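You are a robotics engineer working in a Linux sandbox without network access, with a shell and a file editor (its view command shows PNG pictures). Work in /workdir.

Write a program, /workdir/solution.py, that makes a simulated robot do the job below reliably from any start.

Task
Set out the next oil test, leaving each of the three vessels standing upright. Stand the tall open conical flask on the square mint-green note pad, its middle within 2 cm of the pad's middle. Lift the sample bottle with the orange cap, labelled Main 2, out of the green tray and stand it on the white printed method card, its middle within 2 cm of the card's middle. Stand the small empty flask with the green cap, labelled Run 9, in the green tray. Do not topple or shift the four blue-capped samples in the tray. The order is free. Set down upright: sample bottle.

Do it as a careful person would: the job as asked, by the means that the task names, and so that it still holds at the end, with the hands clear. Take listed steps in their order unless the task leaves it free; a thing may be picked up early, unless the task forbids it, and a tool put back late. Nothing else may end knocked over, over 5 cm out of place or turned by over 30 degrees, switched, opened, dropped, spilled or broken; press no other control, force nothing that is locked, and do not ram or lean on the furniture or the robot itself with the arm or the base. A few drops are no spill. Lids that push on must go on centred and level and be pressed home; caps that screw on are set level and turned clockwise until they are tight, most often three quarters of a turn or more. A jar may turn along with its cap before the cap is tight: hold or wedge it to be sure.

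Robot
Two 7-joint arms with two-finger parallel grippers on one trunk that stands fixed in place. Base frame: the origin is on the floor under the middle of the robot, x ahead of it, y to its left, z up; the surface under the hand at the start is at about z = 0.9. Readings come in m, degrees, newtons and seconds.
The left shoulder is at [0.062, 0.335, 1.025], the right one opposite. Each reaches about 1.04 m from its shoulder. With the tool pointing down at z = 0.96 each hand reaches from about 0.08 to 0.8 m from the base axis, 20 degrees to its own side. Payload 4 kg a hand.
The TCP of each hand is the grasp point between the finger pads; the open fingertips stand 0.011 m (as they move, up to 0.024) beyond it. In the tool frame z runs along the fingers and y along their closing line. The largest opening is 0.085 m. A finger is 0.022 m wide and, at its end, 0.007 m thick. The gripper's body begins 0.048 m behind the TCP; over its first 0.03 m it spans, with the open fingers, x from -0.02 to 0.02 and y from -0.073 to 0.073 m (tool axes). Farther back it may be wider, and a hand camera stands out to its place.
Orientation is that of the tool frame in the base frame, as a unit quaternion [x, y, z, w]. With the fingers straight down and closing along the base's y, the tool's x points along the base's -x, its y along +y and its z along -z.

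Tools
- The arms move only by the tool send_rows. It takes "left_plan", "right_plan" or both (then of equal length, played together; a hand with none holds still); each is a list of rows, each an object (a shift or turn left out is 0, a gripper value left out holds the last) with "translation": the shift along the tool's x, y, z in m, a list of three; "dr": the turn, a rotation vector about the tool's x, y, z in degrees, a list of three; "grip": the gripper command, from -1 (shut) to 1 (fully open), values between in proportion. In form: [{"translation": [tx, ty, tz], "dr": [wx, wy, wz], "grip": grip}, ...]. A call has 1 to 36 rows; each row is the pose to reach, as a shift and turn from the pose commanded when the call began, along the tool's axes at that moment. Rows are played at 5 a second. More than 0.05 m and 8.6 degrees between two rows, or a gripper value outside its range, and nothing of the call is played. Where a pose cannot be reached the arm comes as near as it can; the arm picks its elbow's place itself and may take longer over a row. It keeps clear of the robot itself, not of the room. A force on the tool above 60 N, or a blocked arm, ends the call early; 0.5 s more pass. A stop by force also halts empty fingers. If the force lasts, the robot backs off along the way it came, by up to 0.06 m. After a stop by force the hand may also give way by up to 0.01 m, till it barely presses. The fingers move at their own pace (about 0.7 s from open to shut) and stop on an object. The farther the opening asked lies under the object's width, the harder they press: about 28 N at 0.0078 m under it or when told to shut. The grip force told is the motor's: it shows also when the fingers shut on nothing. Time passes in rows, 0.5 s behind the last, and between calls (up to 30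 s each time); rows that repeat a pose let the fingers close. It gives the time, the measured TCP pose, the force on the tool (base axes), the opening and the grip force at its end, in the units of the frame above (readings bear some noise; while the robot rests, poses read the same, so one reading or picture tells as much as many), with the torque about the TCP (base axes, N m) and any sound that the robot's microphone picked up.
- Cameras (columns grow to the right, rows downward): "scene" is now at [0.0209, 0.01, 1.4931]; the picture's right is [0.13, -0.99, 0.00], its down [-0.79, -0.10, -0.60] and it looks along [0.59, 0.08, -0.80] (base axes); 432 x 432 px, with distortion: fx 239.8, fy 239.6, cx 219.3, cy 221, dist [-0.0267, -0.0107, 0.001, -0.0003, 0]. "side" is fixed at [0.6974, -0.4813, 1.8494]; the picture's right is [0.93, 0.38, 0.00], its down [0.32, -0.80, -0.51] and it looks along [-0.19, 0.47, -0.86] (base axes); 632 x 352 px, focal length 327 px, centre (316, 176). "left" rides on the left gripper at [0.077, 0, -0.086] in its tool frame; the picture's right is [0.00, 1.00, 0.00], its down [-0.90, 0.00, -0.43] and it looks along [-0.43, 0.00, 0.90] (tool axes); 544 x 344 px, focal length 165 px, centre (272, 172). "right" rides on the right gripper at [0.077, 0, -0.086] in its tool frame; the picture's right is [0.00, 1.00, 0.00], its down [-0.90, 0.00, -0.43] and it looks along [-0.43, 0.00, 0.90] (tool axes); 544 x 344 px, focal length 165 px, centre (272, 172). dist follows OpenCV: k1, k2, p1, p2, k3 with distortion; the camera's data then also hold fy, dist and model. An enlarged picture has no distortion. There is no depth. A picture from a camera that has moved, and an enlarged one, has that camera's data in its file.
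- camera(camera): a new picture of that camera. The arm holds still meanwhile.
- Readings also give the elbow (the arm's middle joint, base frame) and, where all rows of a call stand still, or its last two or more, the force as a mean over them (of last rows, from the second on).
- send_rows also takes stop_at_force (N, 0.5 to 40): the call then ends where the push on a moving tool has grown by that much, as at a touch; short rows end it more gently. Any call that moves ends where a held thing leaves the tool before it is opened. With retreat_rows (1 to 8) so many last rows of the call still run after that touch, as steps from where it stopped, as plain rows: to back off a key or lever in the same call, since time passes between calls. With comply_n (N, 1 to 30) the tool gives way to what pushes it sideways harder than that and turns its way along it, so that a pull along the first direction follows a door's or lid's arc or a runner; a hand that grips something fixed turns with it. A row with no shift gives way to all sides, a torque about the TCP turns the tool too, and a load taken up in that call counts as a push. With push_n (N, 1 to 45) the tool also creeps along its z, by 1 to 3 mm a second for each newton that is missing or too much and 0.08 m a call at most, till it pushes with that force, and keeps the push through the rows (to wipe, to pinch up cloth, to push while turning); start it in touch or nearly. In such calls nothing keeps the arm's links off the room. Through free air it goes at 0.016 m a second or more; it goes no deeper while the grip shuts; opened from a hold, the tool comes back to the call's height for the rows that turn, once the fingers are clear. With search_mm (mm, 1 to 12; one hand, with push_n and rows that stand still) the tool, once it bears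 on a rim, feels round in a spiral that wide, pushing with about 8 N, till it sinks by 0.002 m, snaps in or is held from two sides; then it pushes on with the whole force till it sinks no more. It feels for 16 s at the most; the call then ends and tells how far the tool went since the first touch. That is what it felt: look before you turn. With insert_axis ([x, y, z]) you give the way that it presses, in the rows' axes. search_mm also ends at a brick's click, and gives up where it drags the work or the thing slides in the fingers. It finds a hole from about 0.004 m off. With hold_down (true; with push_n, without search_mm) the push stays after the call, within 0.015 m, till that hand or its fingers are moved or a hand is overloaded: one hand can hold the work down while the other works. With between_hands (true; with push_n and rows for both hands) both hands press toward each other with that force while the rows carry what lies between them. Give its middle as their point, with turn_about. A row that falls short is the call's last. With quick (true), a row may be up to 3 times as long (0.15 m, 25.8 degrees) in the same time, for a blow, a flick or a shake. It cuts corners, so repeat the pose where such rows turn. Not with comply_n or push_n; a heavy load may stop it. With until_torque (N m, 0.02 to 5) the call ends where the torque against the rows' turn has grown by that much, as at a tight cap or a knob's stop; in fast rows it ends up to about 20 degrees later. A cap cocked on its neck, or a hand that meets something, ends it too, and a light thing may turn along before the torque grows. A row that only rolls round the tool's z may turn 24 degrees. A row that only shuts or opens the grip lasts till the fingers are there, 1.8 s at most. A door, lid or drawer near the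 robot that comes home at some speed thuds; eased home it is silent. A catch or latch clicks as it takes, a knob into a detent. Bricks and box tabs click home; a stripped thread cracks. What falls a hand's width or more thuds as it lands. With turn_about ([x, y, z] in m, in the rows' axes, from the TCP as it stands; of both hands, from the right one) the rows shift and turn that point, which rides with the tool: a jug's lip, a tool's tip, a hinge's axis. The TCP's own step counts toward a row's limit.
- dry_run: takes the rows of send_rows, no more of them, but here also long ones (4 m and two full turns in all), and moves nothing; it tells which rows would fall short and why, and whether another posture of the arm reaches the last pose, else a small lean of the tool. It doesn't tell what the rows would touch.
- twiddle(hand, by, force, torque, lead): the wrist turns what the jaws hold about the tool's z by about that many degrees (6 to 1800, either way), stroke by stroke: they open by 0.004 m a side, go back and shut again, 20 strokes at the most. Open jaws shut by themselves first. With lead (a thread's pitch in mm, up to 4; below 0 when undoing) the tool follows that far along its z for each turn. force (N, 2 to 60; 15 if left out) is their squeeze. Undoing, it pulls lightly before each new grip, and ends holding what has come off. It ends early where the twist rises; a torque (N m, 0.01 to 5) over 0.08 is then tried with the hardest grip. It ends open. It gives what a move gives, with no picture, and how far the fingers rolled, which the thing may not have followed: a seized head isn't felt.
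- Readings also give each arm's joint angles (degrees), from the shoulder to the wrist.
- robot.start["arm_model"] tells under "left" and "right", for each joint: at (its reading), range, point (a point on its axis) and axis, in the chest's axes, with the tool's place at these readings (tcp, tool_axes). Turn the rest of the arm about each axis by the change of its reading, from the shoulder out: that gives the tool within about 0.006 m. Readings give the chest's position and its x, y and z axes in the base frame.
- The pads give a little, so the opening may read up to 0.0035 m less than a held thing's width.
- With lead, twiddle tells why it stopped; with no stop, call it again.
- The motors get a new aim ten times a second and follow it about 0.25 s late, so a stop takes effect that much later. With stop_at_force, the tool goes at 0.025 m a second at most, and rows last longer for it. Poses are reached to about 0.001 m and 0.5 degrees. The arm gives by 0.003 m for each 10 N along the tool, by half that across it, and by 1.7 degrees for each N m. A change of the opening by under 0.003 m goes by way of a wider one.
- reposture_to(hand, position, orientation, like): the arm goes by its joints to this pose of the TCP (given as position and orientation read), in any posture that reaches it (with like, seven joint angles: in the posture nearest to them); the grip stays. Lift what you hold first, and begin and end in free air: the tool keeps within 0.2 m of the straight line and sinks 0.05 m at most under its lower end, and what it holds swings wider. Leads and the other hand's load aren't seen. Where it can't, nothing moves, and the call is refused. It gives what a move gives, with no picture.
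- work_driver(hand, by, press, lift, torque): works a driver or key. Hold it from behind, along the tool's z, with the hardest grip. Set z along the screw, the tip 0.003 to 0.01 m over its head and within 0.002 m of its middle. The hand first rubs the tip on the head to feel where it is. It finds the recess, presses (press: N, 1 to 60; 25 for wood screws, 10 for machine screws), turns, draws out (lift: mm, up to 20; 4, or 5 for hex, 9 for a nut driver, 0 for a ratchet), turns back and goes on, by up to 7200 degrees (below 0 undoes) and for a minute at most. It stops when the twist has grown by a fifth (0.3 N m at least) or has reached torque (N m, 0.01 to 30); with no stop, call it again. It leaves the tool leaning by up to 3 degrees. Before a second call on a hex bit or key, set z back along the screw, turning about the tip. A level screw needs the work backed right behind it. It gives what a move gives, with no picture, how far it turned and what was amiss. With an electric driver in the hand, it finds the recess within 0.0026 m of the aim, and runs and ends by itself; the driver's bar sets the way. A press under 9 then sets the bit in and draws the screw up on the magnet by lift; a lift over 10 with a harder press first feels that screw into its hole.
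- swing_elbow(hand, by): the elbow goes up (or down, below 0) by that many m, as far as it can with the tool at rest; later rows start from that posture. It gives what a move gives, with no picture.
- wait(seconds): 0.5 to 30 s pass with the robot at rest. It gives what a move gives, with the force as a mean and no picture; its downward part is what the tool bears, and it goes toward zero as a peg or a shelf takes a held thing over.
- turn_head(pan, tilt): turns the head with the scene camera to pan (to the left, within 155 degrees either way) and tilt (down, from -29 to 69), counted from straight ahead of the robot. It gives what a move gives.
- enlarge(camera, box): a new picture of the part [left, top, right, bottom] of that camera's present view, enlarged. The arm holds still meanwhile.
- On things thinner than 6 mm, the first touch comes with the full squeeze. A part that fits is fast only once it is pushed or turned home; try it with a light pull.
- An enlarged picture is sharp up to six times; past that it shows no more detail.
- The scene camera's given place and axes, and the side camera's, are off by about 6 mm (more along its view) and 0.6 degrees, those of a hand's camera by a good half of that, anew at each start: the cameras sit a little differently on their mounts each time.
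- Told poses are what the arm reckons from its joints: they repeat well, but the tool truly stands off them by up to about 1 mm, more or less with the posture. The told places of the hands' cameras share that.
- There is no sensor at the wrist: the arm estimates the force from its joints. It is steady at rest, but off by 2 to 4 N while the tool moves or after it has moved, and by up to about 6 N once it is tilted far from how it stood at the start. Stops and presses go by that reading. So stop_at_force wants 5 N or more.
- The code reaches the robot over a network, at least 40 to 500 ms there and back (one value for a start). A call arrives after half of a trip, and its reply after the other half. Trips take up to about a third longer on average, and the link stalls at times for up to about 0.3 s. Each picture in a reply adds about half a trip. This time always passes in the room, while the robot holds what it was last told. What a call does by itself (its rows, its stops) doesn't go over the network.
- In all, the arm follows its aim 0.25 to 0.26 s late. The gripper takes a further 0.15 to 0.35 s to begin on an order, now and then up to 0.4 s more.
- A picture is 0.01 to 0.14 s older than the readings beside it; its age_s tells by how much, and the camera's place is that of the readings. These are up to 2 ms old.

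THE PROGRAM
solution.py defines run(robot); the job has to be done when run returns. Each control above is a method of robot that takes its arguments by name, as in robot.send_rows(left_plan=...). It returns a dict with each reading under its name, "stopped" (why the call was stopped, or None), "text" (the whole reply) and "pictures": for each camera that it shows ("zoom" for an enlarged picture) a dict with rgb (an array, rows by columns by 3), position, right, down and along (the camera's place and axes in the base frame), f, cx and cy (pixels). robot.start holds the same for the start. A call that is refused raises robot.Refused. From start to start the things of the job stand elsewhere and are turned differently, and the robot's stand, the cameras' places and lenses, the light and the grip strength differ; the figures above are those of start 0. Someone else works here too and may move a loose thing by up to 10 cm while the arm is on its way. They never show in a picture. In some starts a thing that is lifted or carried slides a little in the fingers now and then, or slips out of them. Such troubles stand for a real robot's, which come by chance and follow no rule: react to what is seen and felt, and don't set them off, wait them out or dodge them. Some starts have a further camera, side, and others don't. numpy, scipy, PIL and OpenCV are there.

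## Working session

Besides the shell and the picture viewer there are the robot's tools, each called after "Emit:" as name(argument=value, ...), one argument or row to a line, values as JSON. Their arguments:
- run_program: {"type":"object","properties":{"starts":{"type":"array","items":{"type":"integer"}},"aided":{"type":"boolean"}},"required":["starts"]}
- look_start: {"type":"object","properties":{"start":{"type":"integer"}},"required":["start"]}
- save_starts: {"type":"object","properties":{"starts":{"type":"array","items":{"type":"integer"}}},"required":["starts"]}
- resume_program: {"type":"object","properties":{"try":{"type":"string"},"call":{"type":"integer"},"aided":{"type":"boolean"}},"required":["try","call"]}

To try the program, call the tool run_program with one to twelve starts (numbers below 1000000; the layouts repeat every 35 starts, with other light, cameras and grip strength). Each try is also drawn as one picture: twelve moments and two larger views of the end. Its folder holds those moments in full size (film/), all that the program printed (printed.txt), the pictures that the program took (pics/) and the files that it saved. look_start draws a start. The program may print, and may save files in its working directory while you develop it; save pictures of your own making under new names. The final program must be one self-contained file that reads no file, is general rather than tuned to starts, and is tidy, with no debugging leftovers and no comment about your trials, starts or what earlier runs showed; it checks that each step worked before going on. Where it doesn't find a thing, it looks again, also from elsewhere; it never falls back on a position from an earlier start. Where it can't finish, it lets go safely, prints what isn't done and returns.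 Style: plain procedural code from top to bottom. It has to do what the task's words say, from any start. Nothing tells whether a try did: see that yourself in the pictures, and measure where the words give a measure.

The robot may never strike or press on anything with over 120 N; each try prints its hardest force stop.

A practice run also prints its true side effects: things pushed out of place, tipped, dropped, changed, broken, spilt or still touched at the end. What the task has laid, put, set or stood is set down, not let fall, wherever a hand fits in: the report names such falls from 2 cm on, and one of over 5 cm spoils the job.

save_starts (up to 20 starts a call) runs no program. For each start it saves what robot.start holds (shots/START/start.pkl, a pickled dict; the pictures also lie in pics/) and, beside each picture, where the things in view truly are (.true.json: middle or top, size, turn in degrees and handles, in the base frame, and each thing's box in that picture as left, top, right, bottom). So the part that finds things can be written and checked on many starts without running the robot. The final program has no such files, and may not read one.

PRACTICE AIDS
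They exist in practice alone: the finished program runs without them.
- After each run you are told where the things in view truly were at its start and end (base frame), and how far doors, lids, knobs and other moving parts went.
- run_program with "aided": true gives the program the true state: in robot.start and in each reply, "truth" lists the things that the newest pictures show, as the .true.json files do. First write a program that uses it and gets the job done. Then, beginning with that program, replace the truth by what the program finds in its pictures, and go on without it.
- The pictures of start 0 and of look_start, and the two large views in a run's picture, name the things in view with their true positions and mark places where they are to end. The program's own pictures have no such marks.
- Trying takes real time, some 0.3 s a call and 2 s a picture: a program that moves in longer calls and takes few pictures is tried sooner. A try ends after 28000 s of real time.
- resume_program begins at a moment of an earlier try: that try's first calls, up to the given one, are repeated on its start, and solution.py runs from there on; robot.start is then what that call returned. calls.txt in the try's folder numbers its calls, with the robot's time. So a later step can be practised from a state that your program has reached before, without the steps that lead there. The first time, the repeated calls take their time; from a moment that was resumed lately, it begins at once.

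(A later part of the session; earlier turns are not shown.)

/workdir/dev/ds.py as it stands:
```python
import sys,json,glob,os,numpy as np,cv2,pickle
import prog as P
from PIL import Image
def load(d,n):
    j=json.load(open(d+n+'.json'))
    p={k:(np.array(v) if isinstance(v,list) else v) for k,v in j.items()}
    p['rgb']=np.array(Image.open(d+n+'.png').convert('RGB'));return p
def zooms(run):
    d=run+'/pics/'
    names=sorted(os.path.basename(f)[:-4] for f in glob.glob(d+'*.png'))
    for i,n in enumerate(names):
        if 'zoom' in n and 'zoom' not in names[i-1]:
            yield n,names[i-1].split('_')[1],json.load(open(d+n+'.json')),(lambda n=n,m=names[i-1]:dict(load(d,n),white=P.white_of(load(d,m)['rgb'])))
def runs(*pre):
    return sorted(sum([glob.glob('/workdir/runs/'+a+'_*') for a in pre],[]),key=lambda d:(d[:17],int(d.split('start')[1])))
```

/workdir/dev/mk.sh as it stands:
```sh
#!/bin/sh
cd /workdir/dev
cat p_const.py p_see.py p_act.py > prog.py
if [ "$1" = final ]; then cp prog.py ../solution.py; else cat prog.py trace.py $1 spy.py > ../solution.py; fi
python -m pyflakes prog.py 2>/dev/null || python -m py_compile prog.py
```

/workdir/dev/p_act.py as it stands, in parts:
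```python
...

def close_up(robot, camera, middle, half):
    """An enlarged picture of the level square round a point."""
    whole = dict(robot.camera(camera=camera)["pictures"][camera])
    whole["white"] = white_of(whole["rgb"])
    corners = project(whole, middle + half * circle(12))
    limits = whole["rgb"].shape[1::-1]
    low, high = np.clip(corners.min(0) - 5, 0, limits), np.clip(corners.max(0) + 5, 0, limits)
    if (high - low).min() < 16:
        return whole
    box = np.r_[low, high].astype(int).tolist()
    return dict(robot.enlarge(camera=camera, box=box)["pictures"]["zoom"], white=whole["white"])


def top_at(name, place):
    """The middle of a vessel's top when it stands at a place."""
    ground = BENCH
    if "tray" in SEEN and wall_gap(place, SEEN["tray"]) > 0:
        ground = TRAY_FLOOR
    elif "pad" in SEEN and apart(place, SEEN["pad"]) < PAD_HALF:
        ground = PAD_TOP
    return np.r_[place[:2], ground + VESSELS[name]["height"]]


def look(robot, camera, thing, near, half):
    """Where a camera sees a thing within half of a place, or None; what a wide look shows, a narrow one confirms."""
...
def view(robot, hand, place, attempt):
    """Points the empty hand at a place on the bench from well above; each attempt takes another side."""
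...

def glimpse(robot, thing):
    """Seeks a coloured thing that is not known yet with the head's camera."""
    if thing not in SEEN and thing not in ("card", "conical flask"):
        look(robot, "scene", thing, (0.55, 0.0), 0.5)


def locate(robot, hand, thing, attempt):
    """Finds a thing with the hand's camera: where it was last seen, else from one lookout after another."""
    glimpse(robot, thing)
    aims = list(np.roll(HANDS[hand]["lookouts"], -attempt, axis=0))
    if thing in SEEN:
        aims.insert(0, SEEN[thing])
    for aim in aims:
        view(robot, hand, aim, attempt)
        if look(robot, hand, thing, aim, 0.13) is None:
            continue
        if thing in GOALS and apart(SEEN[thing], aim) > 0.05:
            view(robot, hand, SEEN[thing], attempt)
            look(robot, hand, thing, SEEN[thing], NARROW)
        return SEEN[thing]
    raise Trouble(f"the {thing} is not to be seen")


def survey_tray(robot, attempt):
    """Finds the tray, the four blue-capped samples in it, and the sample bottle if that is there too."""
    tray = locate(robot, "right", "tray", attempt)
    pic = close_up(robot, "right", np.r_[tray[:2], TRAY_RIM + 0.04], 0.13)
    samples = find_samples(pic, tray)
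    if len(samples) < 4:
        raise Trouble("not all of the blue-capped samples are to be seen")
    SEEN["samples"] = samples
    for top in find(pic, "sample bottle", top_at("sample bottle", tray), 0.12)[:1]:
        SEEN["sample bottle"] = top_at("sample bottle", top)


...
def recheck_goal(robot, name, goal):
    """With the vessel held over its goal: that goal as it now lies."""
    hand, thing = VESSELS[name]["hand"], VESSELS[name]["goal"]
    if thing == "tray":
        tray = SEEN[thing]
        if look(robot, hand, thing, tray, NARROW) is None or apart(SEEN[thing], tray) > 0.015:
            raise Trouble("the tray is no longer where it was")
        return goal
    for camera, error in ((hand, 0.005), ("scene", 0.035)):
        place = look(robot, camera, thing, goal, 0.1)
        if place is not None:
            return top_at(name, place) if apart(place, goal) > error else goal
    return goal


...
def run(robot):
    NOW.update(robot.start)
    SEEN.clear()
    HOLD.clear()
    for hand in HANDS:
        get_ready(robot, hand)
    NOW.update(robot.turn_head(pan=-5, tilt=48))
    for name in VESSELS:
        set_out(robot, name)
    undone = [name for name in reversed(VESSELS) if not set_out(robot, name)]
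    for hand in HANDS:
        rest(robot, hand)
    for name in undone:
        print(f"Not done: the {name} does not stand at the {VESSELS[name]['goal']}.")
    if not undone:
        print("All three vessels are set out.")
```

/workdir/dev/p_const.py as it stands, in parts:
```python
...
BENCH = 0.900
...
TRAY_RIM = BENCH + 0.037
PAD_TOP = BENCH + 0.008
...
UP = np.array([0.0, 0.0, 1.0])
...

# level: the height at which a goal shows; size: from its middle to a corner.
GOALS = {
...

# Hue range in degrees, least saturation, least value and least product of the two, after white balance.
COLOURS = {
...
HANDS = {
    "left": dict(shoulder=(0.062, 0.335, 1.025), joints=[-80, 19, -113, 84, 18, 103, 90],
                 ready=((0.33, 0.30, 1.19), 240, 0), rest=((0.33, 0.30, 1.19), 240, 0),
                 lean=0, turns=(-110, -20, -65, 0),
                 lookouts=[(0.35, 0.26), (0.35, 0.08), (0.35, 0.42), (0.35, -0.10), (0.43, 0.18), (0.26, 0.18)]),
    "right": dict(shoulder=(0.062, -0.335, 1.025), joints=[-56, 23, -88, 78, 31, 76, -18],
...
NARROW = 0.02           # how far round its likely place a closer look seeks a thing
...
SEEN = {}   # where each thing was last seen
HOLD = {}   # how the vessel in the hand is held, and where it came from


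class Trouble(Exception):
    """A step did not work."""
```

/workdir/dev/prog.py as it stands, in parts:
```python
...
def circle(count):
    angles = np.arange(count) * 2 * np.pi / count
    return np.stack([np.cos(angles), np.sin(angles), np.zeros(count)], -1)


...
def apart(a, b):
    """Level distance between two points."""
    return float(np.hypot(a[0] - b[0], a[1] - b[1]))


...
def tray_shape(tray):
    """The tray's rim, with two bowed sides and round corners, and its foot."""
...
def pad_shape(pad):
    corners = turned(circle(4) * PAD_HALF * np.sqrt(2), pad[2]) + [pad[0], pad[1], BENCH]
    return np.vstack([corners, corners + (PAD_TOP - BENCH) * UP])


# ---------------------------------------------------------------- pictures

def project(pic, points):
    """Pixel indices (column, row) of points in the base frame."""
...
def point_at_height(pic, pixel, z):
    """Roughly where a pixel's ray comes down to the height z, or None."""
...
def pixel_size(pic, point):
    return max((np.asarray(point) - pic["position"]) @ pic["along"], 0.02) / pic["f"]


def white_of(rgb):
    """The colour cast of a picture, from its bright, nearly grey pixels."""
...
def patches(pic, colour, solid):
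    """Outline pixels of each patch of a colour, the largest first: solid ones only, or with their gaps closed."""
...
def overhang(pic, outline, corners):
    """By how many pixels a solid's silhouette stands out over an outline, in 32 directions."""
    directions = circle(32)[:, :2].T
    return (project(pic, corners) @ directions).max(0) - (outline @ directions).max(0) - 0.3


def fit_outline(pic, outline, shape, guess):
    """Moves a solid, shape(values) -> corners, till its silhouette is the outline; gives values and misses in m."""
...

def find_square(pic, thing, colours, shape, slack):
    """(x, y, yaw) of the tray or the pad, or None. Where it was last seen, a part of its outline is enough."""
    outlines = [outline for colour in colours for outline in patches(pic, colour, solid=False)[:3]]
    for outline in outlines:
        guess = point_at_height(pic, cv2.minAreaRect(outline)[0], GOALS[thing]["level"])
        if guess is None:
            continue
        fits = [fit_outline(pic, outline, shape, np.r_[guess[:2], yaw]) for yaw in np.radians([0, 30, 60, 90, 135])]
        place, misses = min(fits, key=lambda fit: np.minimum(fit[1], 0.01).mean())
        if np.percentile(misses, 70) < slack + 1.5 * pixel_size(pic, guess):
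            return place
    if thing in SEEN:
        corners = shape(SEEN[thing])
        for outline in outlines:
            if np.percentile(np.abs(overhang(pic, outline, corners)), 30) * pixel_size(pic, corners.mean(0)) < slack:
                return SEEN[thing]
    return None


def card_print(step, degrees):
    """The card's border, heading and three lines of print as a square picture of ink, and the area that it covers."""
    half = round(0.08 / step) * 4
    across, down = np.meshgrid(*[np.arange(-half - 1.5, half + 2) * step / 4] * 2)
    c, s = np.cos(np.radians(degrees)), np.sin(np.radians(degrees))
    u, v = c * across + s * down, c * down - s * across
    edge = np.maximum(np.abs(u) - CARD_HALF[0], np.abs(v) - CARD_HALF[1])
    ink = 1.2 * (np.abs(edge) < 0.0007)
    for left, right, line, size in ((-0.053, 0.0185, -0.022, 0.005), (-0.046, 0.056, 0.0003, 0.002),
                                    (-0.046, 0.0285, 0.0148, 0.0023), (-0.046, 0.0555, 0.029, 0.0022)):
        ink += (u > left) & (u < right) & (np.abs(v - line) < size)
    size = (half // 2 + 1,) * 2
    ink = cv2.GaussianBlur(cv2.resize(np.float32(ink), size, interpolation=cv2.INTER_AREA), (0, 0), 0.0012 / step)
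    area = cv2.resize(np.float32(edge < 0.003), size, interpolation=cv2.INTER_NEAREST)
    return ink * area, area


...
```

View /tmp/pd.png

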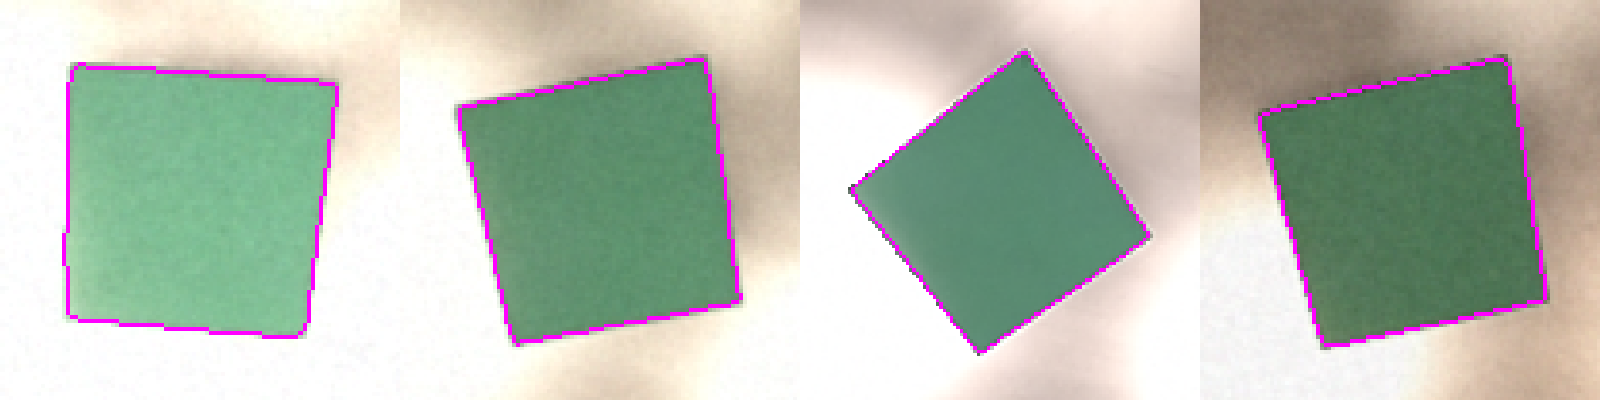

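```bash
cd /workdir/dev; mkdir -p v1 && cp p_*.py v1/ && python - <<'E'
s=open('p_const.py').read()
old=s[s.index('# level: the height'):s.index('# Hue range')]
new='''# level: the height at which a goal shows; size: from its middle to a corner; slack: how far its outline may be off.
GOALS = {
    "card": dict(level=BENCH, size=0.06),
    "tray": dict(level=TRAY_RIM, size=0.17, colours=["tray"], slack=0.007),
    "pad": dict(level=PAD_TOP, size=0.055, colours=["mint", "mint under glass"], slack=0.003),
}

'''
s=s.replace(old,new)
s=s.replace('''HOLD = {}   # how the vessel in the hand is held, and where it came from
''','''HOLD = {}   # how the vessel in the hand is held, and where it came from
SHIFT = {}  # how much farther along its view than told each hand's camera sits
''')
open('p_const.py','w').write(s)

s=open('p_see.py').read()
s=s.replace('''    return np.vstack([corners, corners + (PAD_TOP - BENCH) * UP])
''','''    return np.vstack([corners, corners + (PAD_TOP - BENCH) * UP])


SQUARES = {"tray": tray_shape, "pad": pad_shape}
''')
old=s[s.index('def find_square('):s.index('def card_print(')]
new='''def square_fits(pic, thing, outlines, shape, *more):
    """Fits the tray or the pad to each outline, from several turns; yields (x, y, yaw, *more) and the misses."""
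    for outline in outlines:
        guess = point_at_height(pic, cv2.minAreaRect(outline)[0], GOALS[thing]["level"])
        if guess is not None:
            fits = [fit_outline(pic, outline, shape, np.r_[guess[:2], yaw, more])
                    for yaw in np.radians([0, 30, 60, 90, 135])]
            yield min(fits, key=lambda fit: np.minimum(fit[1], 0.01).mean())


def find_square(pic, thing):
    """(x, y, yaw) of the tray or the pad, or None. Where it was last seen, a part of its outline is enough."""
    shape, slack = SQUARES[thing], GOALS[thing]["slack"]
    outlines = [outline for colour in GOALS[thing]["colours"] for outline in patches(pic, colour, solid=False)[:3]]
    for place, misses in square_fits(pic, thing, outlines, shape):
        if np.percentile(misses, 70) < slack + 1.5 * pixel_size(pic, shape(place).mean(0)):
            return place
    if thing in SEEN:
        corners = shape(SEEN[thing])
        for outline in outlines:
            if np.percentile(np.abs(overhang(pic, outline, corners)), 30) * pixel_size(pic, corners.mean(0)) < slack:
                return SEEN[thing]
    return None


def find_whole_square(pic, thing):
    """(x, y, yaw, how much nearer it looks than it is) of the tray or the pad if all of its outline shows, or None."""
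    def shape(values):
        return SQUARES[thing](values) - values[3] * pic["along"]

    outlines = patches(pic, GOALS[thing]["colours"][0], solid=False)[:3]
    for values, misses in square_fits(pic, thing, outlines, shape, 0.0):
        if np.percentile(misses, 90) < 0.7 * GOALS[thing]["slack"] and abs(values[3]) < 0.04:
            return values
    return None


'''
s=s.replace(old,new)
s=s.replace('''    if thing == "tray":
        found = [find_square(pic, thing, ["tray"], tray_shape, 0.007)]
    elif thing == "pad":
        found = [find_square(pic, thing, ["mint", "mint under glass"], pad_shape, 0.003)]
''','''    if thing in SQUARES:
        found = [find_square(pic, thing)]
''')
open('p_see.py','w').write(s)

s=open('p_act.py').read()
old=s[s.index('def close_up('):s.index('def top_at(')]
new='''def close_up(robot, camera, middle, half):
    """An enlarged picture of the level square round a point."""
    whole = robot.camera(camera=camera)["pictures"][camera]
    amends = dict(white=white_of(whole["rgb"]), position=whole["position"] + SHIFT.get(camera, 0.0) * whole["along"])
    corners = project(dict(whole, **amends), middle + half * circle(12))
    limits = whole["rgb"].shape[1::-1]
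    low, high = np.clip(corners.min(0) - 5, 0, limits), np.clip(corners.max(0) + 5, 0, limits)
    if (high - low).min() < 16:
        return dict(whole, **amends)
    box = np.r_[low, high].astype(int).tolist()
    return dict(robot.enlarge(camera=camera, box=box)["pictures"]["zoom"], **amends)


def gauge_camera(robot, hand, thing, near):
    """Learns the shift of a hand's camera along its view from how large the tray or the pad looks."""
    for half in (0.13, NARROW):
        pic = close_up(robot, hand, np.r_[near[:2], GOALS[thing]["level"]], half + GOALS[thing]["size"])
        near = find_whole_square(pic, thing)
        if near is None:
            return
    SHIFT[hand] = near[3]


'''
s=s.replace(old,new)
s=s.replace('''        view(robot, hand, aim, attempt)
        if look(''','''        view(robot, hand, aim, attempt)
        if thing in SQUARES and hand not in SHIFT:
            gauge_camera(robot, hand, thing, aim)
        if look(''')
s=s.replace('''    SEEN.clear()
    HOLD.clear()
    for hand''','''    for notes in (SEEN, HOLD, SHIFT):
        notes.clear()
    for hand''')
open('p_act.py','w').write(s)
E
cat p_const.py p_see.py p_act.py > prog.py; awk 'length>120{print FILENAME": "FNR": "length}' p_*.py
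cat > d6.py <<'E'
from ds import *
RIM={9:8,10:2,11:-4,12:14,13:-12,15:12,16:-6,17:-4,18:-4,19:6,40:14,21:12,23:-8,24:-14,25:-16,26:4,27:-10,28:-12,29:-16}
A=[]
for run in runs('010','011','012','013','008','007'):
    s=int(run.split('start')[1]);Z=list(zooms(run));out=[];df=0
    for k,(name,c,j,get) in enumerate(Z):
        w=json.load(open(run+'/pics/%03d_%s.json'%(int(name[:3])-1,c)))
        df=max(df,np.abs(np.array(w['position'])-j['position']).max(),np.abs(np.array(w['along'])-j['along']).max())
    for thing,cam in (('tray','right'),('pad','left')):
        L=[z for z in Z if z[1]==cam][:2]
        for name,c,j,get in L:
            p=get();r=[P.find_whole_square(dict(p,position=p['position']-o*p['along']),thing) for o in (0,-.02,.02)]
            out.append('%s f%d '%(thing,p['f'])+','.join('X' if v is None else '%+.0f'%((v[3]-o)*1e3) for v,o in zip(r,(0,-.02,.02))))
        if thing=='pad' and r[0] is not None: A.append(r[0][3])
    print(s,*out,'rim',RIM.get(s),'df %.4f'%df,sep=' | ',flush=True)
print(np.mean(A),np.std(A))
E
time python d6.py
```

```text
Traceback (most recent call last):
  File "/workdir/dev/d6.py", line 7, in <module>
    w=json.load(open(run+'/pics/%03d_%s.json'%(int(name[:3])-1,c)))
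                ~~~~^^^^^^^^^^^^^^^^^^^^^^^^^^^^^^^^^^^^^^^^^^^^^^
FileNotFoundError: [Errno 2] No such file or directory: '/workdir/runs/007_start0/pics/054_right.json'

real	0m0.534s
user	0m0.517s
sys	0m0.072s
```

```bash
cd /workdir/dev; python - <<'E'
s=open('d6.py').read()
s=s.replace("        w=json.load(open(run+'/pics/%03d_%s.json'%(int(name[:3])-1,c)))","        f=run+'/pics/%03d_%s.json'%(int(name[:3])-1,c)\n        if not os.path.exists(f): continue\n        w=json.load(open(f))")
open('d6.py','w').write(s)
E
time python d6.py
```

```text
0 | tray f207 -2,-2,-2 | tray f294 -3,-3,-3 | pad f291 -7,-7,-7 | pad f676 -2,-2,-2 | rim | None | df 0.0020
1 | tray f206 -1,-1,-1 | tray f293 -1,-1,-1 | pad f290 -18,-18,-18 | pad f693 -11,-11,-11 | rim | None | df 0.0014
5 | tray f205 +1,+1,+1 | tray f299 +1,+1,+1 | pad f285 -9,-9,-9 | pad f676 -4,-4,-4 | rim | None | df 0.0020
7 | tray f204 +1,+1,+1 | tray f287 +1,+1,+1 | pad f284 -11,-11,-11 | pad f660 -2,-2,-2 | rim | None | df 0.0029
1 | tray f206 -1,-1,-1 | tray f293 -1,-1,-1 | pad f290 -19,-19,-19 | pad f701 -13,-13,-13 | rim | None | df 0.0013
2 | tray f204 X,X,X | tray f381 X,X,X | pad f285 -9,-9,-9 | pad f668 -5,-5,-5 | rim | None | df 0.0015
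3 | tray f205 -3,-3,-3 | tray f296 -4,-4,-4 | pad f293 -8,-8,-8 | pad f701 -3,-3,-3 | rim | None | df 0.0026
4 | tray f206 +1,+1,+1 | tray f294 +1,+1,+1 | pad f290 -9,-9,-9 | pad f693 -3,-3,-3 | rim | None | df 0.0023
6 | tray f205 X,X,X | tray f384 X,X,X | pad f282 -0,-0,-0 | pad f653 +4,+4,+3 | rim | None | df 0.0015
8 | tray f205 -11,-11,-11 | tray f288 -11,-11,-11 | pad f282 -7,-7,-7 | pad f676 -2,-2,-2 | rim | None | df 0.0016
9 | tray f205 -6,-6,-6 | tray f294 -6,-6,-6 | pad f285 -5,-5,-5 | pad f653 +1,+1,+1 | rim | 8 | df 0.0008
10 | tray f204 -0,-0,-0 | tray f290 -0,-0,-0 | pad f288 -8,-8,-8 | pad f684 -4,-4,-4 | rim | 2 | df 0.0020
11 | tray f207 +4,+4,+4 | tray f293 +3,+3,+3 | pad f291 -11,-11,-11 | pad f684 -4,-4,-4 | rim | -4 | df 0.0011
12 | tray f206 +1,+1,+1 | tray f291 +1,+1,+1 | pad f287 -6,-6,-6 | pad f693 -1,-1,-1 | rim | 14 | df 0.0008
13 | tray f205 -3,-3,-3 | tray f293 -3,-3,-3 | pad f288 -13,-13,-13 | pad f693 -7,-7,-7 | rim | -12 | df 0.0035
14 | tray f207 +3,+3,+3 | tray f294 +2,+2,+2 | pad f287 -5,-5,-5 | pad f668 +2,+2,+2 | rim | None | df 0.0020
15 | tray f206 -3,-3,-3 | tray f291 -4,-4,-4 | pad f287 -8,-8,-8 | pad f684 +1,+1,+1 | rim | 12 | df 0.0029
16 | tray f208 -7,-7,-7 | tray f299 -8,-8,-8 | pad f287 -14,-14,-14 | pad f668 -9,-9,-10 | rim | -6 | df 0.0017
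17 | tray f206 -5,-5,-5 | tray f293 -6,-6,-6 | pad f291 -17,-17,-17 | pad f701 -11,-11,-11 | rim | -4 | df 0.0016
18 | tray f205 -2,-2,-2 | tray f291 -2,-2,-2 | pad f288 -10,-10,-10 | pad f684 -3,-3,-3 | rim | -4 | df 0.0024
19 | tray f206 +4,+4,+4 | tray f294 +4,+4,+4 | pad f293 -3,-3,-3 | pad f710 +2,+2,+2 | rim | 6 | df 0.0058
40 | tray f205 +0,+0,+0 | tray f303 -1,-1,-1 | pad f285 +2,+2,+2 | pad f693 +5,+5,+5 | rim | 14 | df 0.0012
20 | tray f205 -5,-5,-5 | tray f293 -6,-6,-6 | pad f290 -16,-16,-16 | pad f693 -10,-10,-10 | rim | None | df 0.0020
21 | tray f205 -2,-2,-2 | tray f290 -2,-2,-2 | pad f282 -4,-4,-4 | pad f684 +1,+1,+1 | rim | 12 | df 0.0019
22 | tray f206 -2,-2,-2 | tray f291 -2,-2,-2 | pad f285 -9,-9,-9 | pad f676 -3,-3,-3 | rim | None | df 0.0021
23 | tray f207 -7,-7,-7 | tray f293 -8,-8,-8 | pad f290 -9,-9,-9 | pad f684 -3,-3,-3 | rim | -8 | df 0.0010
24 | tray f205 -0,-0,-0 | tray f291 -1,-1,-1 | pad f288 -17,-17,-17 | pad f710 -8,-8,-8 | rim | -14 | df 0.0007
25 | tray f206 +5,+5,+5 | tray f291 +5,+5,+5 | pad f293 -17,-17,-17 | pad f701 -12,-12,-12 | rim | -16 | df 0.0024
26 | tray f204 -6,-6,-6 | tray f291 -6,-6,-6 | pad f288 -5,-5,-5 | pad f693 +0,+0,+0 | rim | 4 | df 0.0007
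27 | tray f207 +13,+13,+13 | tray f290 +12,+12,+12 | pad f282 -8,-8,-8 | pad f676 -1,-1,-1 | rim | -10 | df 0.0019
28 | tray f207 +5,+5,+5 | tray f291 +5,+5,+5 | pad f287 -14,-14,-14 | pad f684 -8,-8,-8 | rim | -12 | df 0.0016
29 | tray f205 +2,+2,+2 | tray f291 +3,+3,+3 | pad f288 -14,-14,-14 | pad f684 -11,-11,-11 | rim | -16 | df 0.0008
-0.0038308273763044487 0.004794844363709134
real	0m22.450s
user	0m20.124s
sys	0m0.957s
```

```bash
cd /workdir/dev; cat > /tmp/pd.py <<'E'
import sys; sys.path.insert(0,'/workdir/dev')
from ds import *
ims=[]
for s in ('008_start2','008_start6','008_start8'):
    for name,c,j,get in zooms('/workdir/runs/'+s):
        if c=='right':
            p=get();o=P.patches(p,'tray',False)[0]
            im=p['rgb'].copy();im[o[:,1],o[:,0]]=(255,0,255)
            sh=lambda v:P.tray_shape(v)-v[3]*p['along']
            v,m=next(P.square_fits(p,'tray',[o],sh,0.0));print(v.round(3),np.round(np.percentile(m,[50,70,80,90,100])*1e3,1),p['position'],p['along'])
            cv2.polylines(im,[cv2.convexHull(np.int32(P.project(p,sh(v))))],True,(255,255,0),1)
            ims.append(cv2.resize(im,(520,480)));break
Image.fromarray(np.hstack(ims)).save('/tmp/pd.png')
E
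python /tmp/pd.py
```

```text
[ 0.805 -0.176  0.005 -0.005] [ 2.   3.   4.7 11.8 27.4] [ 0.5723 -0.253   1.2712] [-0.0043 -0.0046 -1.    ]
[ 0.801 -0.122  0.017 -0.004] [ 1.8  2.7  3.4 14.6 32.3] [ 0.574  -0.2532  1.2714] [-0.0089  0.0013 -1.    ]
[ 0.855 -0.222  0.006 -0.011] [0.7 1.  1.6 3.  4.7] [ 0.768  -0.234   1.2699] [-0.0118 -0.0011 -0.9999]
```

View /tmp/pd.png

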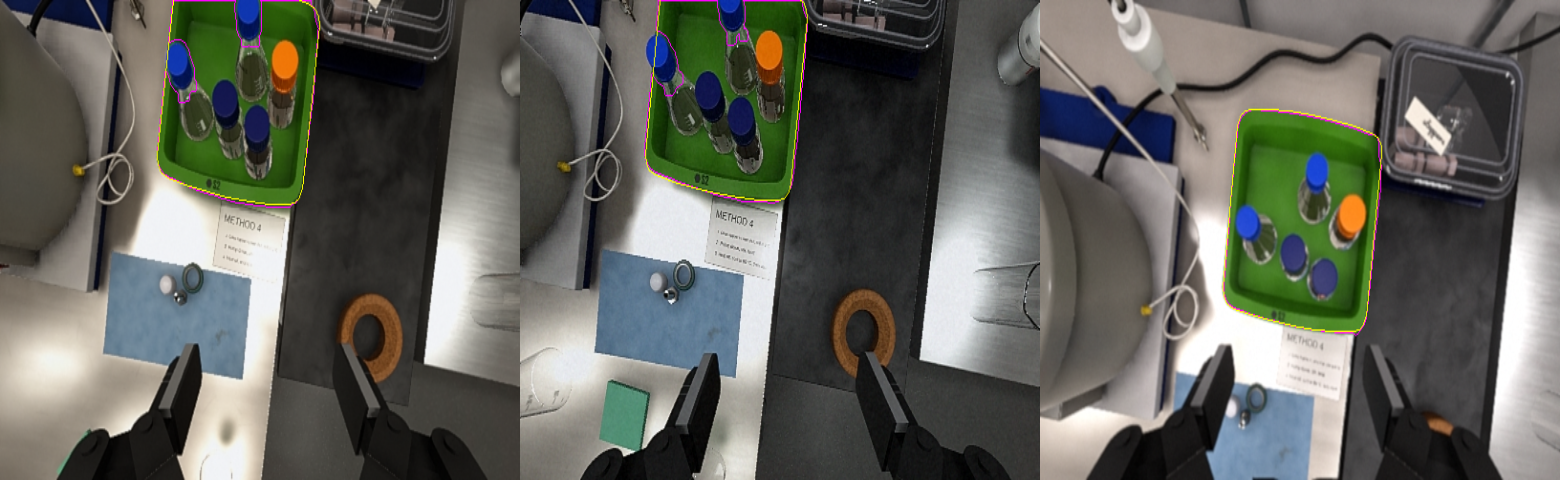

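```bash
cd /workdir/dev; python - <<'E'
s=open('p_act.py').read()
old=s[s.index('def glimpse('):s.index('def survey_tray(')]
new='''def sight(robot, hand, thing, aim, half, attempt):
    """Takes the hand's camera over a place; where it sees a thing within half of that, or None."""
    view(robot, hand, aim, attempt)
    if thing in SQUARES and hand not in SHIFT:
        gauge_camera(robot, hand, thing, aim)
    return look(robot, hand, thing, aim, half)


def glimpse(robot, thing):
    """Seeks a coloured thing that is not known yet with the head's camera."""
    if thing not in SEEN and thing not in ("card", "conical flask"):
        look(robot, "scene", thing, (0.55, 0.0), 0.5)


def locate(robot, hand, thing, attempt):
    """Finds a thing with the hand's camera: where it was last seen, else from one lookout after another."""
    glimpse(robot, thing)
    aims = list(np.roll(HANDS[hand]["lookouts"], -attempt, axis=0))
    if thing in SEEN:
        aims.insert(0, SEEN[thing])
    for aim in aims:
        if sight(robot, hand, thing, aim, 0.13, attempt) is not None:
            if thing in GOALS and apart(SEEN[thing], aim) > 0.05:
                sight(robot, hand, thing, SEEN[thing], NARROW, attempt)
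            return SEEN[thing]
    raise Trouble(f"the {thing} is not to be seen")


'''
s=s.replace(old,new)
open('p_act.py','w').write(s)
E
cat > x_shift.py <<'E'

_cu=close_up
class _Off:
    def __init__(s,r): s.r=r
    def _fix(s,cam,res):
        k=int(abs(s.r.start['left_position'][0])*1e4)%2*2-1
        off={'left':0.016*k,'right':-0.016*k}.get(cam,0)
        for p in res['pictures'].values(): p['position']=p['position']+off*p['along']
        return res
    def camera(s,camera): return s._fix(camera,s.r.camera(camera=camera))
    def enlarge(s,camera,box): return s._fix(camera,s.r.enlarge(camera=camera,box=box))
def close_up(robot,camera,middle,half): return _cu(_Off(robot),camera,middle,half)
_gc=gauge_camera
def gauge_camera(robot,hand,thing,near):
    _gc(robot,hand,thing,near); print('GAUGE',hand,SHIFT.get(hand))
E
./mk.sh x_shift.py; awk 'length>120{print FILENAME": "FNR": "length}' p_*.py; cat rep.py | head -30
```

```text
import sys,glob,pickle,re,numpy as np
from common import truth
for d in sorted(sum([glob.glob('../runs/'+a+'_*') for a in sys.argv[1:]],[]),key=lambda d:(d[:11],int(d.split('start')[1]))):
    try: L=open(d+'/log.txt').read().splitlines()
    except Exception: continue
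    print('==',d[8:],'calls',L[-1].split()[0],'grasps',sum('least_lean' in l for l in L),'leans',[l.split()[-1] for l in L if 'least_lean' in l])
    for l in L:
        if re.match(r'#\d+ (sample bottle|small flask|conical flask):',l) or 'Not done' in l: print('   ',l[:150])
        elif ' follow ' in l and 'stopped' in l and 'force on the tool changed' not in l: print('   ',l[:190])
        elif re.match(r'#\d+ look .*-> None',l) and '-v' in sys.argv: print('     ',l[:100])

    C=pickle.load(open(d+'/calls.pkl','rb'))
    first={};last={}
    for n,kw,r in C:
        T=r.get('truth',[])
        for nm in ('conical flask','mint note pad','method card','green tray'):
            for t in T:
                if t['name']==nm: c=np.array(t.get('centre',t.get('top'))); first.setdefault(nm,c); last[nm]=c
    if last:
        mv={k:round(float(np.hypot(*(last[k]-first[k])[:2]))*1e3) for k in last if k!='conical flask'}
        print('    moved',{k:v for k,v in mv.items() if v>2},'conical off',round(float(np.hypot(*(last['conical flask']-last['mint note pad'])[:2]))*1e3))
```

Emit:
run_program(
  starts=[27,8,2,25],
  aided=true,
)

```text
start 27: the program ran to its end; ended at 163 s after 205 calls; force stops 0; side effects: none; picture: runs/014_start27/film.png
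truly, at the start (base frame, m): conical flask middle [0.366, 0.022, 0.972], turned 118.0 degrees; mint note pad middle [0.269, -0.11, 0.904], turned 17.0 degrees; sample bottle middle [0.812, -0.246, 0.942], turned -135.0 degrees; method card middle [0.636, -0.214, 0.9], turned -93.0 degrees; sample flask middle [0.33, -0.2, 0.945], turned -90.0 degrees; green tray top [0.805, -0.169, 0.903], turned -90.0 degrees; sample flask middle [0.778, -0.095, 0.949], turned -132.0 degrees; sample flask middle [0.843, -0.187, 0.949], turned -128.0 degrees; sample bottle middle [0.76, -0.164, 0.942], turned -128.0 degrees; sample bottle middle [0.742, -0.215, 0.942], turned -140.0 degrees; screw cap middle [0.33, -0.2, 0.985], turned -90.0 degrees; cork ring middle [0.55, -0.45, 0.915], turned -90.0 degrees; mantle heat switch middle [0.538, 0.176, 0.964], turned to -0.0 degrees (shut 0.0, open 24.0); steel elbow middle [0.676, 0.22, 1.216], turned -90.0 degrees; blue shop towel middle [0.52, -0.093, 0.9], its own corners [[0.448, 0.04, 0.902], [0.456, -0.23, 0.9], [0.591, -0.226, 0.9], [0.583, 0.044, 0.9]], 100% lying open; steel hose barb middle [0.545, -0.099, 0.914], turned -90.0 degrees
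truly, at the end (base frame, m): conical flask middle [0.268, -0.11, 0.98], turned 99.0 degrees; mint note pad middle [0.269, -0.11, 0.904], turned 17.0 degrees; sample bottle middle [0.639, -0.216, 0.939], turned -129.0 degrees; method card middle [0.636, -0.214, 0.9], turned -92.0 degrees; sample flask middle [0.862, -0.117, 0.949], turned -150.0 degrees; green tray top [0.805, -0.169, 0.903], turned -90.0 degrees; sample flask middle [0.778, -0.095, 0.949], turned -132.0 degrees; sample flask middle [0.843, -0.187, 0.949], turned -128.0 degrees; sample bottle middle [0.76, -0.164, 0.942], turned -128.0 degrees; sample bottle middle [0.742, -0.215, 0.942], turned -140.0 degrees; stirrer dial middle [0.531, 0.231, 0.965], turned to 0.0 degrees (shut 0.0, open 270.0); cork ring middle [0.55, -0.45, 0.915], turned -90.0 degrees; black joint clamp middle [0.63, 0.41, 1.133], turned to 0.0 degrees (shut 0.0, open 100.0); big flange clamp middle [0.663, 0.262, 1.243], turned to -0.0 degrees (shut 0.0, open 60.0); steel elbow middle [0.676, 0.22, 1.216], turned -90.0 degrees; lab beaker middle [0.63, -0.67, 0.947], turned -60.0 degrees
truly, parts that move: mantle heat switch turns from 0 (shut) to 24 (open) degrees: -0 at the start, -0 to -0 on the way, -0 at the end; stirrer dial turns from 0 (shut) to 270 (open) degrees: 0 at the start, 0 to 0 on the way, 0 at the end; joint clamp lock screw turns from 0 (shut) to 180 (open) degrees: 0 at the start, 0 to 0 on the way, 0 at the end; black joint clamp turns from 0 (shut) to 100 (open) degrees: 0 at the start, 0 to 0 on the way, 0 at the end; big flange clamp turns from 0 (shut) to 60 (open) degrees: -0 at the start, -0 to -0 on the way, -0 at the end

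start 8: the program ran to its end; ended at 173 s after 222 calls; force stops 0; side effects: none; picture: runs/014_start8/film.png
truly, at the start (base frame, m): conical flask middle [0.368, 0.258, 0.972], turned 35.0 degrees; mint note pad middle [0.397, 0.037, 0.904], turned -149.0 degrees; sample bottle middle [0.862, -0.296, 0.942], turned -135.0 degrees; method card middle [0.686, -0.264, 0.9], turned -93.0 degrees; sample flask middle [0.38, -0.25, 0.945], turned -90.0 degrees; sample flask middle [0.828, -0.145, 0.949], turned -132.0 degrees; sample flask middle [0.893, -0.237, 0.949], turned -128.0 degrees; sample bottle middle [0.81, -0.214, 0.942], turned -128.0 degrees; sample bottle middle [0.792, -0.265, 0.942], turned -140.0 degrees; screw cap middle [0.38, -0.25, 0.985], turned -90.0 degrees; mantle heat switch middle [0.588, 0.126, 0.964], turned to -0.0 degrees (shut 0.0, open 24.0); stirrer dial middle [0.581, 0.181, 0.965], turned to 0.0 degrees (shut 0.0, open 270.0); steel elbow middle [0.726, 0.17, 1.216], turned -90.0 degrees; big flange clamp middle [0.713, 0.212, 1.243], turned to -0.0 degrees (shut 0.0, open 60.0); boiling flask middle [0.726, 0.137, 1.081], turned -90.0 degrees; heating mantle middle [0.734, 0.155, 0.999], turned -90.0 degrees
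truly, at the end (base frame, m): conical flask middle [0.4, 0.034, 0.98], turned 8.0 degrees; mint note pad middle [0.397, 0.037, 0.904], turned -149.0 degrees; sample bottle middle [0.688, -0.265, 0.939], turned -133.0 degrees; method card middle [0.687, -0.263, 0.9], turned -92.0 degrees; sample flask middle [0.91, -0.166, 0.949], turned -142.0 degrees; sample flask middle [0.828, -0.145, 0.949], turned -132.0 degrees; sample flask middle [0.893, -0.237, 0.949], turned -128.0 degrees; sample bottle middle [0.81, -0.214, 0.942], turned -128.0 degrees; sample bottle middle [0.792, -0.265, 0.942], turned -140.0 degrees; cork ring middle [0.6, -0.5, 0.915], turned -90.0 degrees; stirrer dial middle [0.581, 0.181, 0.965], turned to 0.0 degrees (shut 0.0, open 270.0); black joint clamp middle [0.68, 0.36, 1.133], turned to 0.0 degrees (shut 0.0, open 100.0); mantle heat switch middle [0.588, 0.126, 0.964], turned to -0.0 degrees (shut 0.0, open 24.0); big flange clamp middle [0.713, 0.212, 1.243], turned to -0.0 degrees (shut 0.0, open 60.0); receiving flask middle [0.717, 0.357, 1.059], turned -90.0 degrees; steel elbow middle [0.726, 0.17, 1.216], turned -90.0 degrees
truly, parts that move: mantle heat switch turns from 0 (shut) to 24 (open) degrees: -0 at the start, -0 to -0 on the way, -0 at the end; stirrer dial turns from 0 (shut) to 270 (open) degrees: 0 at the start, 0 to 0 on the way, 0 at the end; big flange clamp turns from 0 (shut) to 60 (open) degrees: -0 at the start, -0 to -0 on the way, -0 at the end; joint clamp lock screw turns from 0 (shut) to 180 (open) degrees: 0 at the start, 0 to 0 on the way, 0 at the end; black joint clamp turns from 0 (shut) to 100 (open) degrees: 0 at the start, 0 to 0 on the way, 0 at the end

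start 2: the program ran to its end; ended at 199 s after 207 calls; force stops 0; side effects: none; picture: runs/014_start2/film.png
truly, at the start (base frame, m): conical flask middle [0.29, 0.306, 0.972], turned -157.0 degrees; mint note pad middle [0.293, 0.045, 0.904], turned 142.0 degrees; sample bottle middle [0.812, -0.246, 0.942], turned -135.0 degrees; method card middle [0.636, -0.213, 0.9], turned -93.0 degrees; sample flask middle [0.33, -0.2, 0.945], turned -90.0 degrees; green tray top [0.805, -0.169, 0.903], turned -90.0 degrees; sample flask middle [0.778, -0.095, 0.949], turned -132.0 degrees; sample flask middle [0.843, -0.187, 0.949], turned -128.0 degrees; sample bottle middle [0.76, -0.164, 0.942], turned -128.0 degrees; sample bottle middle [0.742, -0.215, 0.942], turned -140.0 degrees; screw cap middle [0.33, -0.2, 0.985], turned -90.0 degrees; mantle heat switch middle [0.538, 0.177, 0.964], turned to -0.0 degrees (shut 0.0, open 24.0); stirrer dial middle [0.531, 0.232, 0.965], turned to 0.0 degrees (shut 0.0, open 270.0); blue shop towel middle [0.52, -0.093, 0.9], its own corners [[0.448, 0.04, 0.902], [0.456, -0.23, 0.9], [0.591, -0.226, 0.9], [0.583, 0.044, 0.9]], 100% lying open; steel hose barb middle [0.545, -0.099, 0.914], turned -90.0 degrees; centring ring middle [0.573, -0.116, 0.905], turned -90.0 degrees
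truly, at the end (base frame, m): conical flask middle [0.294, 0.043, 0.98], turned 159.0 degrees; mint note pad middle [0.293, 0.045, 0.904], turned 141.0 degrees; sample bottle middle [0.636, -0.211, 0.939], turned -131.0 degrees; method card middle [0.636, -0.213, 0.9], turned -92.0 degrees; sample flask middle [0.861, -0.116, 0.949], turned -139.0 degrees; green tray top [0.806, -0.169, 0.903], turned -90.0 degrees; sample flask middle [0.779, -0.095, 0.949], turned -132.0 degrees; sample flask middle [0.844, -0.187, 0.949], turned -128.0 degrees; sample bottle middle [0.761, -0.164, 0.942], turned -128.0 degrees; sample bottle middle [0.743, -0.215, 0.942], turned -140.0 degrees; stirrer dial middle [0.531, 0.232, 0.965], turned to 0.0 degrees (shut 0.0, open 270.0); joint clamp lock screw middle [0.622, 0.388, 1.134], turned to 0.0 degrees (shut 0.0, open 180.0); cork ring middle [0.55, -0.45, 0.915], turned -90.0 degrees; black joint clamp middle [0.63, 0.41, 1.133], turned to 0.0 degrees (shut 0.0, open 100.0); mantle heat switch middle [0.538, 0.177, 0.964], turned to -0.0 degrees (shut 0.0, open 24.0); big flange clamp middle [0.663, 0.262, 1.243], turned to -0.0 degrees (shut 0.0, open 60.0)
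truly, parts that move: mantle heat switch turns from 0 (shut) to 24 (open) degrees: -0 at the start, -0 to -0 on the way, -0 at the end; stirrer dial turns from 0 (shut) to 270 (open) degrees: 0 at the start, 0 to 0 on the way, 0 at the end; black joint clamp turns from 0 (shut) to 100 (open) degrees: 0 at the start, 0 to 0 on the way, 0 at the end; big flange clamp turns from 0 (shut) to 60 (open) degrees: -0 at the start, -0 to -0 on the way, -0 at the end; joint clamp lock screw turns from 0 (shut) to 180 (open) degrees: 0 at the start, 0 to 0 on the way, 0 at the end

start 25: the program ran to its end; ended at 164 s after 196 calls; force stops 0; side effects: none; picture: runs/014_start25/film.png
truly, at the start (base frame, m): conical flask middle [0.3, 0.246, 0.972], turned 13.0 degrees; mint note pad middle [0.352, -0.075, 0.904], turned -38.0 degrees; sample bottle middle [0.812, -0.246, 0.942], turned -135.0 degrees; method card middle [0.636, -0.213, 0.9], turned -93.0 degrees; sample flask middle [0.33, -0.2, 0.945], turned -90.0 degrees; sample flask middle [0.778, -0.095, 0.949], turned -132.0 degrees; sample flask middle [0.843, -0.187, 0.949], turned -128.0 degrees; sample bottle middle [0.76, -0.164, 0.942], turned -128.0 degrees; sample bottle middle [0.742, -0.215, 0.942], turned -140.0 degrees; screw cap middle [0.33, -0.2, 0.985], turned -90.0 degrees; steel elbow middle [0.676, 0.22, 1.216], turned -90.0 degrees; mantle heat switch middle [0.538, 0.177, 0.964], turned to -0.0 degrees (shut 0.0, open 24.0); boiling flask middle [0.676, 0.188, 1.081], turned -90.0 degrees; big flange clamp middle [0.663, 0.262, 1.243], turned to -0.0 degrees (shut 0.0, open 60.0); stirrer dial middle [0.531, 0.232, 0.965], turned to 0.0 degrees (shut 0.0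, open 270.0); white blanking plug middle [0.557, -0.072, 0.911], turned -90.0 degrees
truly, at the end (base frame, m): conical flask middle [0.352, -0.073, 0.98], turned -20.0 degrees; mint note pad middle [0.352, -0.075, 0.904], turned -38.0 degrees; sample bottle middle [0.636, -0.214, 0.939], turned -130.0 degrees; method card middle [0.637, -0.213, 0.9], turned -92.0 degrees; sample flask middle [0.853, -0.113, 0.949], turned -151.0 degrees; sample flask middle [0.779, -0.094, 0.949], turned -132.0 degrees; sample flask middle [0.844, -0.186, 0.949], turned -128.0 degrees; sample bottle middle [0.761, -0.163, 0.942], turned -128.0 degrees; sample bottle middle [0.743, -0.214, 0.942], turned -140.0 degrees; stirrer dial middle [0.531, 0.232, 0.965], turned to 0.0 degrees (shut 0.0, open 270.0); joint clamp lock screw middle [0.622, 0.388, 1.134], turned to 0.0 degrees (shut 0.0, open 180.0); cork ring middle [0.55, -0.45, 0.915], turned -90.0 degrees; black joint clamp middle [0.63, 0.41, 1.133], turned to 0.0 degrees (shut 0.0, open 100.0); mantle heat switch middle [0.538, 0.177, 0.964], turned to -0.0 degrees (shut 0.0, open 24.0); big flange clamp middle [0.663, 0.262, 1.243], turned to -0.0 degrees (shut 0.0, open 60.0); steel elbow middle [0.676, 0.22, 1.216], turned -90.0 degrees
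truly, parts that move: mantle heat switch turns from 0 (shut) to 24 (open) degrees: -0 at the start, -0 to -0 on the way, -0 at the end; big flange clamp turns from 0 (shut) to 60 (open) degrees: -0 at the start, -0 to -0 on the way, -0 at the end; stirrer dial turns from 0 (shut) to 270 (open) degrees: 0 at the start, 0 to 0 on the way, 0 at the end; joint clamp lock screw turns from 0 (shut) to 180 (open) degrees: 0 at the start, 0 to 0 on the way, 0 at the end; black joint clamp turns from 0 (shut) to 100 (open) degrees: 0 at the start, 0 to 0 on the way, 0 at the end
```

```bash
cd /workdir/dev; grep -h GAUGE ../runs/014_*/log.txt; python rep.py 014; python holds.py 014; python - <<'E'
import pickle,numpy as np
for run in ('014_start25','014_start2'):
    C=pickle.load(open(f'/workdir/runs/{run}/calls.pkl','rb'))
    last={}
    print(run)
    for i,(n,kw,r) in enumerate(C):
        for t in r.get('truth') or []:
            c=t.get('centre')
            if t['name'] in('sample bottle','sample flask') and c and abs(c[2]-0.9455)<0.005 and c[0]>0.7:
                for k,ref in enumerate([(.778,-.095),(.843,-.187),(.76,-.164),(.742,-.215)]):
                    if np.hypot(c[0]-ref[0],c[1]-ref[1])<0.005:
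                        if k in last and last[k]!=c: print('  call',i,n,'t',r.get('t'),'sample',k,last[k],'->',c)
                        last[k]=c
E
```

```text
#10 GAUGE right None
#15 GAUGE right None
#22 GAUGE right -0.0211770638427007
#134 GAUGE left 0.010574550685984969
#14 GAUGE right -0.010874008657855821
#123 GAUGE left 0.003797746687299343
#14 GAUGE right 0.027742568844852166
#123 GAUGE left -0.017778267150071393
#14 GAUGE right -0.02731840155587767
#149 GAUGE left 0.014511705916930491
== 014_start2 calls #207 grasps 3 leans ['25', '33', '0']
    moved {} conical off 2
== 014_start8 calls #222 grasps 4 leans ['27', '27', '39', '0']
    #43 sample bottle: it slipped out of the fingers
    moved {} conical off 4
== 014_start25 calls #196 grasps 3 leans ['25', '33', '0']
    moved {} conical off 2
== 014_start27 calls #205 grasps 3 leans ['25', '34', '0']
    moved {} conical off 1
014_start2 bott:0,-2t3 | flas:0,2 | coni:0,2
014_start8 bott:0SLIP | bott:0 | flas:0,2 | coni:0,-2
014_start25 bott:0t2 | flas:0,2 | coni:0
014_start27 bott:0t2 | flas:0 | coni:0
014_start25
  call 40 send_rows t 38.4 sample 0 [0.778, -0.095, 0.949] -> [0.778, -0.094, 0.949]
  call 40 send_rows t 38.4 sample 1 [0.843, -0.187, 0.949] -> [0.844, -0.186, 0.949]
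  call 40 send_rows t 38.4 sample 2 [0.76, -0.164, 0.942] -> [0.76, -0.163, 0.942]
  call 40 send_rows t 38.4 sample 3 [0.742, -0.215, 0.942] -> [0.742, -0.214, 0.942]
  call 42 enlarge t None sample 0 [0.778, -0.094, 0.949] -> [0.779, -0.094, 0.949]
  call 43 send_rows t 40.5 sample 0 [0.779, -0.094, 0.949] -> [0.778, -0.094, 0.949]
  call 100 send_rows t 93.1 sample 0 [0.778, -0.094, 0.949] -> [0.779, -0.094, 0.949]
  call 100 send_rows t 93.1 sample 2 [0.76, -0.163, 0.942] -> [0.761, -0.163, 0.942]
  call 100 send_rows t 93.1 sample 3 [0.742, -0.214, 0.942] -> [0.743, -0.214, 0.942]
014_start2
  call 111 send_rows t 117.8 sample 0 [0.778, -0.095, 0.949] -> [0.779, -0.095, 0.949]
  call 111 send_rows t 117.8 sample 1 [0.843, -0.187, 0.949] -> [0.844, -0.187, 0.949]
  call 111 send_rows t 117.8 sample 2 [0.76, -0.164, 0.942] -> [0.761, -0.164, 0.942]
  call 112 send_rows t 119.4 sample 3 [0.742, -0.215, 0.942] -> [0.743, -0.215, 0.942]
```

```bash
cd /workdir/dev; head -16 ../runs/014_start2/log.txt | cut -c1-150; cat > /tmp/pd.py <<'E'
import sys; sys.path.insert(0,'/workdir/dev')
from ds import *
ims=[]
for s in ('014_start2','008_start6','014_start8'):
    for name,c,j,get in zooms('/workdir/runs/'+s):
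        p=get();O=P.patches(p,'tray',False)
        im=p['rgb'].copy()
        for o in O[:3]: im[o[:,1],o[:,0]]=(255,0,255)
        for v,m in P.square_fits(p,'tray',O[:1],P.tray_shape):
            print(s,v.round(3),np.round(np.percentile(m,[50,70,80,90,100])*1e3,1),P.pixel_size(p,P.tray_shape(v).mean(0)))
            cv2.polylines(im,[cv2.convexHull(np.int32(P.project(p,P.tray_shape(v))))],True,(255,255,0),1)
        ims.append(cv2.resize(im,(520,480)));break
Image.fromarray(np.hstack(ims)).save('/tmp/pd.png')
E
python /tmp/pd.py
```

```text
#1   follow left t 1.2 2 [0.367, 0.088, 1.19] err [-0.2, 0.4, 0.3] 0.0  [28, 12, -14, 67, 3, 101, 139] w 0.0851
#3   follow right t 8.2 2 [0.387, -0.249, 1.19] err [-0.1, -0.6, 0.2] 0.2  [-41, 11, -67, 75, 10, 101, 155] w 0.0851
#7 look  scene tray (0.550,0.000) 0.500 -> None 
#8   follow right t 21.1 1 [0.54, -0.259, 1.16] err [0.5, -0.4, -0.2] 0.3  [-50, 21, -82, 84, 30, 70, -23] w 0.0851
#10 GAUGE right None
#12 look  right tray [0.66, -0.24] 0.130 -> None 
#13   follow right t 25.2 1 [0.303, -0.271, 1.16] err [-0.1, 0.1, 0.4] 0.2  [-102, 34, -154, 109, 30, 82, -37] w 0.0851
#15 GAUGE right None
#17 look  right tray [0.42, -0.24] 0.130 -> None 
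#18   follow right t 30.6 1 [0.72, -0.255, 1.16] err [-0.4, -0.0, -2.7] 0.5  [-14, 41, -59, 45, 44, 84, -18] w 0.0851
#22 GAUGE right -0.0211770638427007
#26 look  right tray [0.806, -0.176, 0.01] 0.020 -> [0.806, -0.176, 0.007] 
#26 look  right tray [0.84, -0.24] 0.130 -> [0.806, -0.176, 0.007] 
#27   follow right t 35.3 1 [0.688, -0.201, 1.16] err [0.0, -0.1, 1.5] 0.3  [-13, 38, -62, 52, 44, 81, -21] w 0.0851
#29 look  right tray [0.806, -0.176, 0.007] 0.020 -> [0.807, -0.175, 0.005] 
#31 find_samples {} [0.807, -0.175, 0.005] -> (([0.846, -0.191, 0.997],{}),([0.78, -0.098, 0.997],{}),([0.743, -0.219, 0.984],{}),([0.761, -0.168, 0.9
014_start2 [ 0.842 -0.16   1.549] [ 3.1 15.9 26.4 32.1 35.9] 0.004809180801964277
008_start6 [ 0.803 -0.117 -0.052] [ 4.3  9.2 14.6 15.6 16.1] 0.004418731151887778
014_start8 [ 0.85  -0.223  1.705] [ 2.8  5.2  8.9 14.2 21.4] 0.005089050310132822
```

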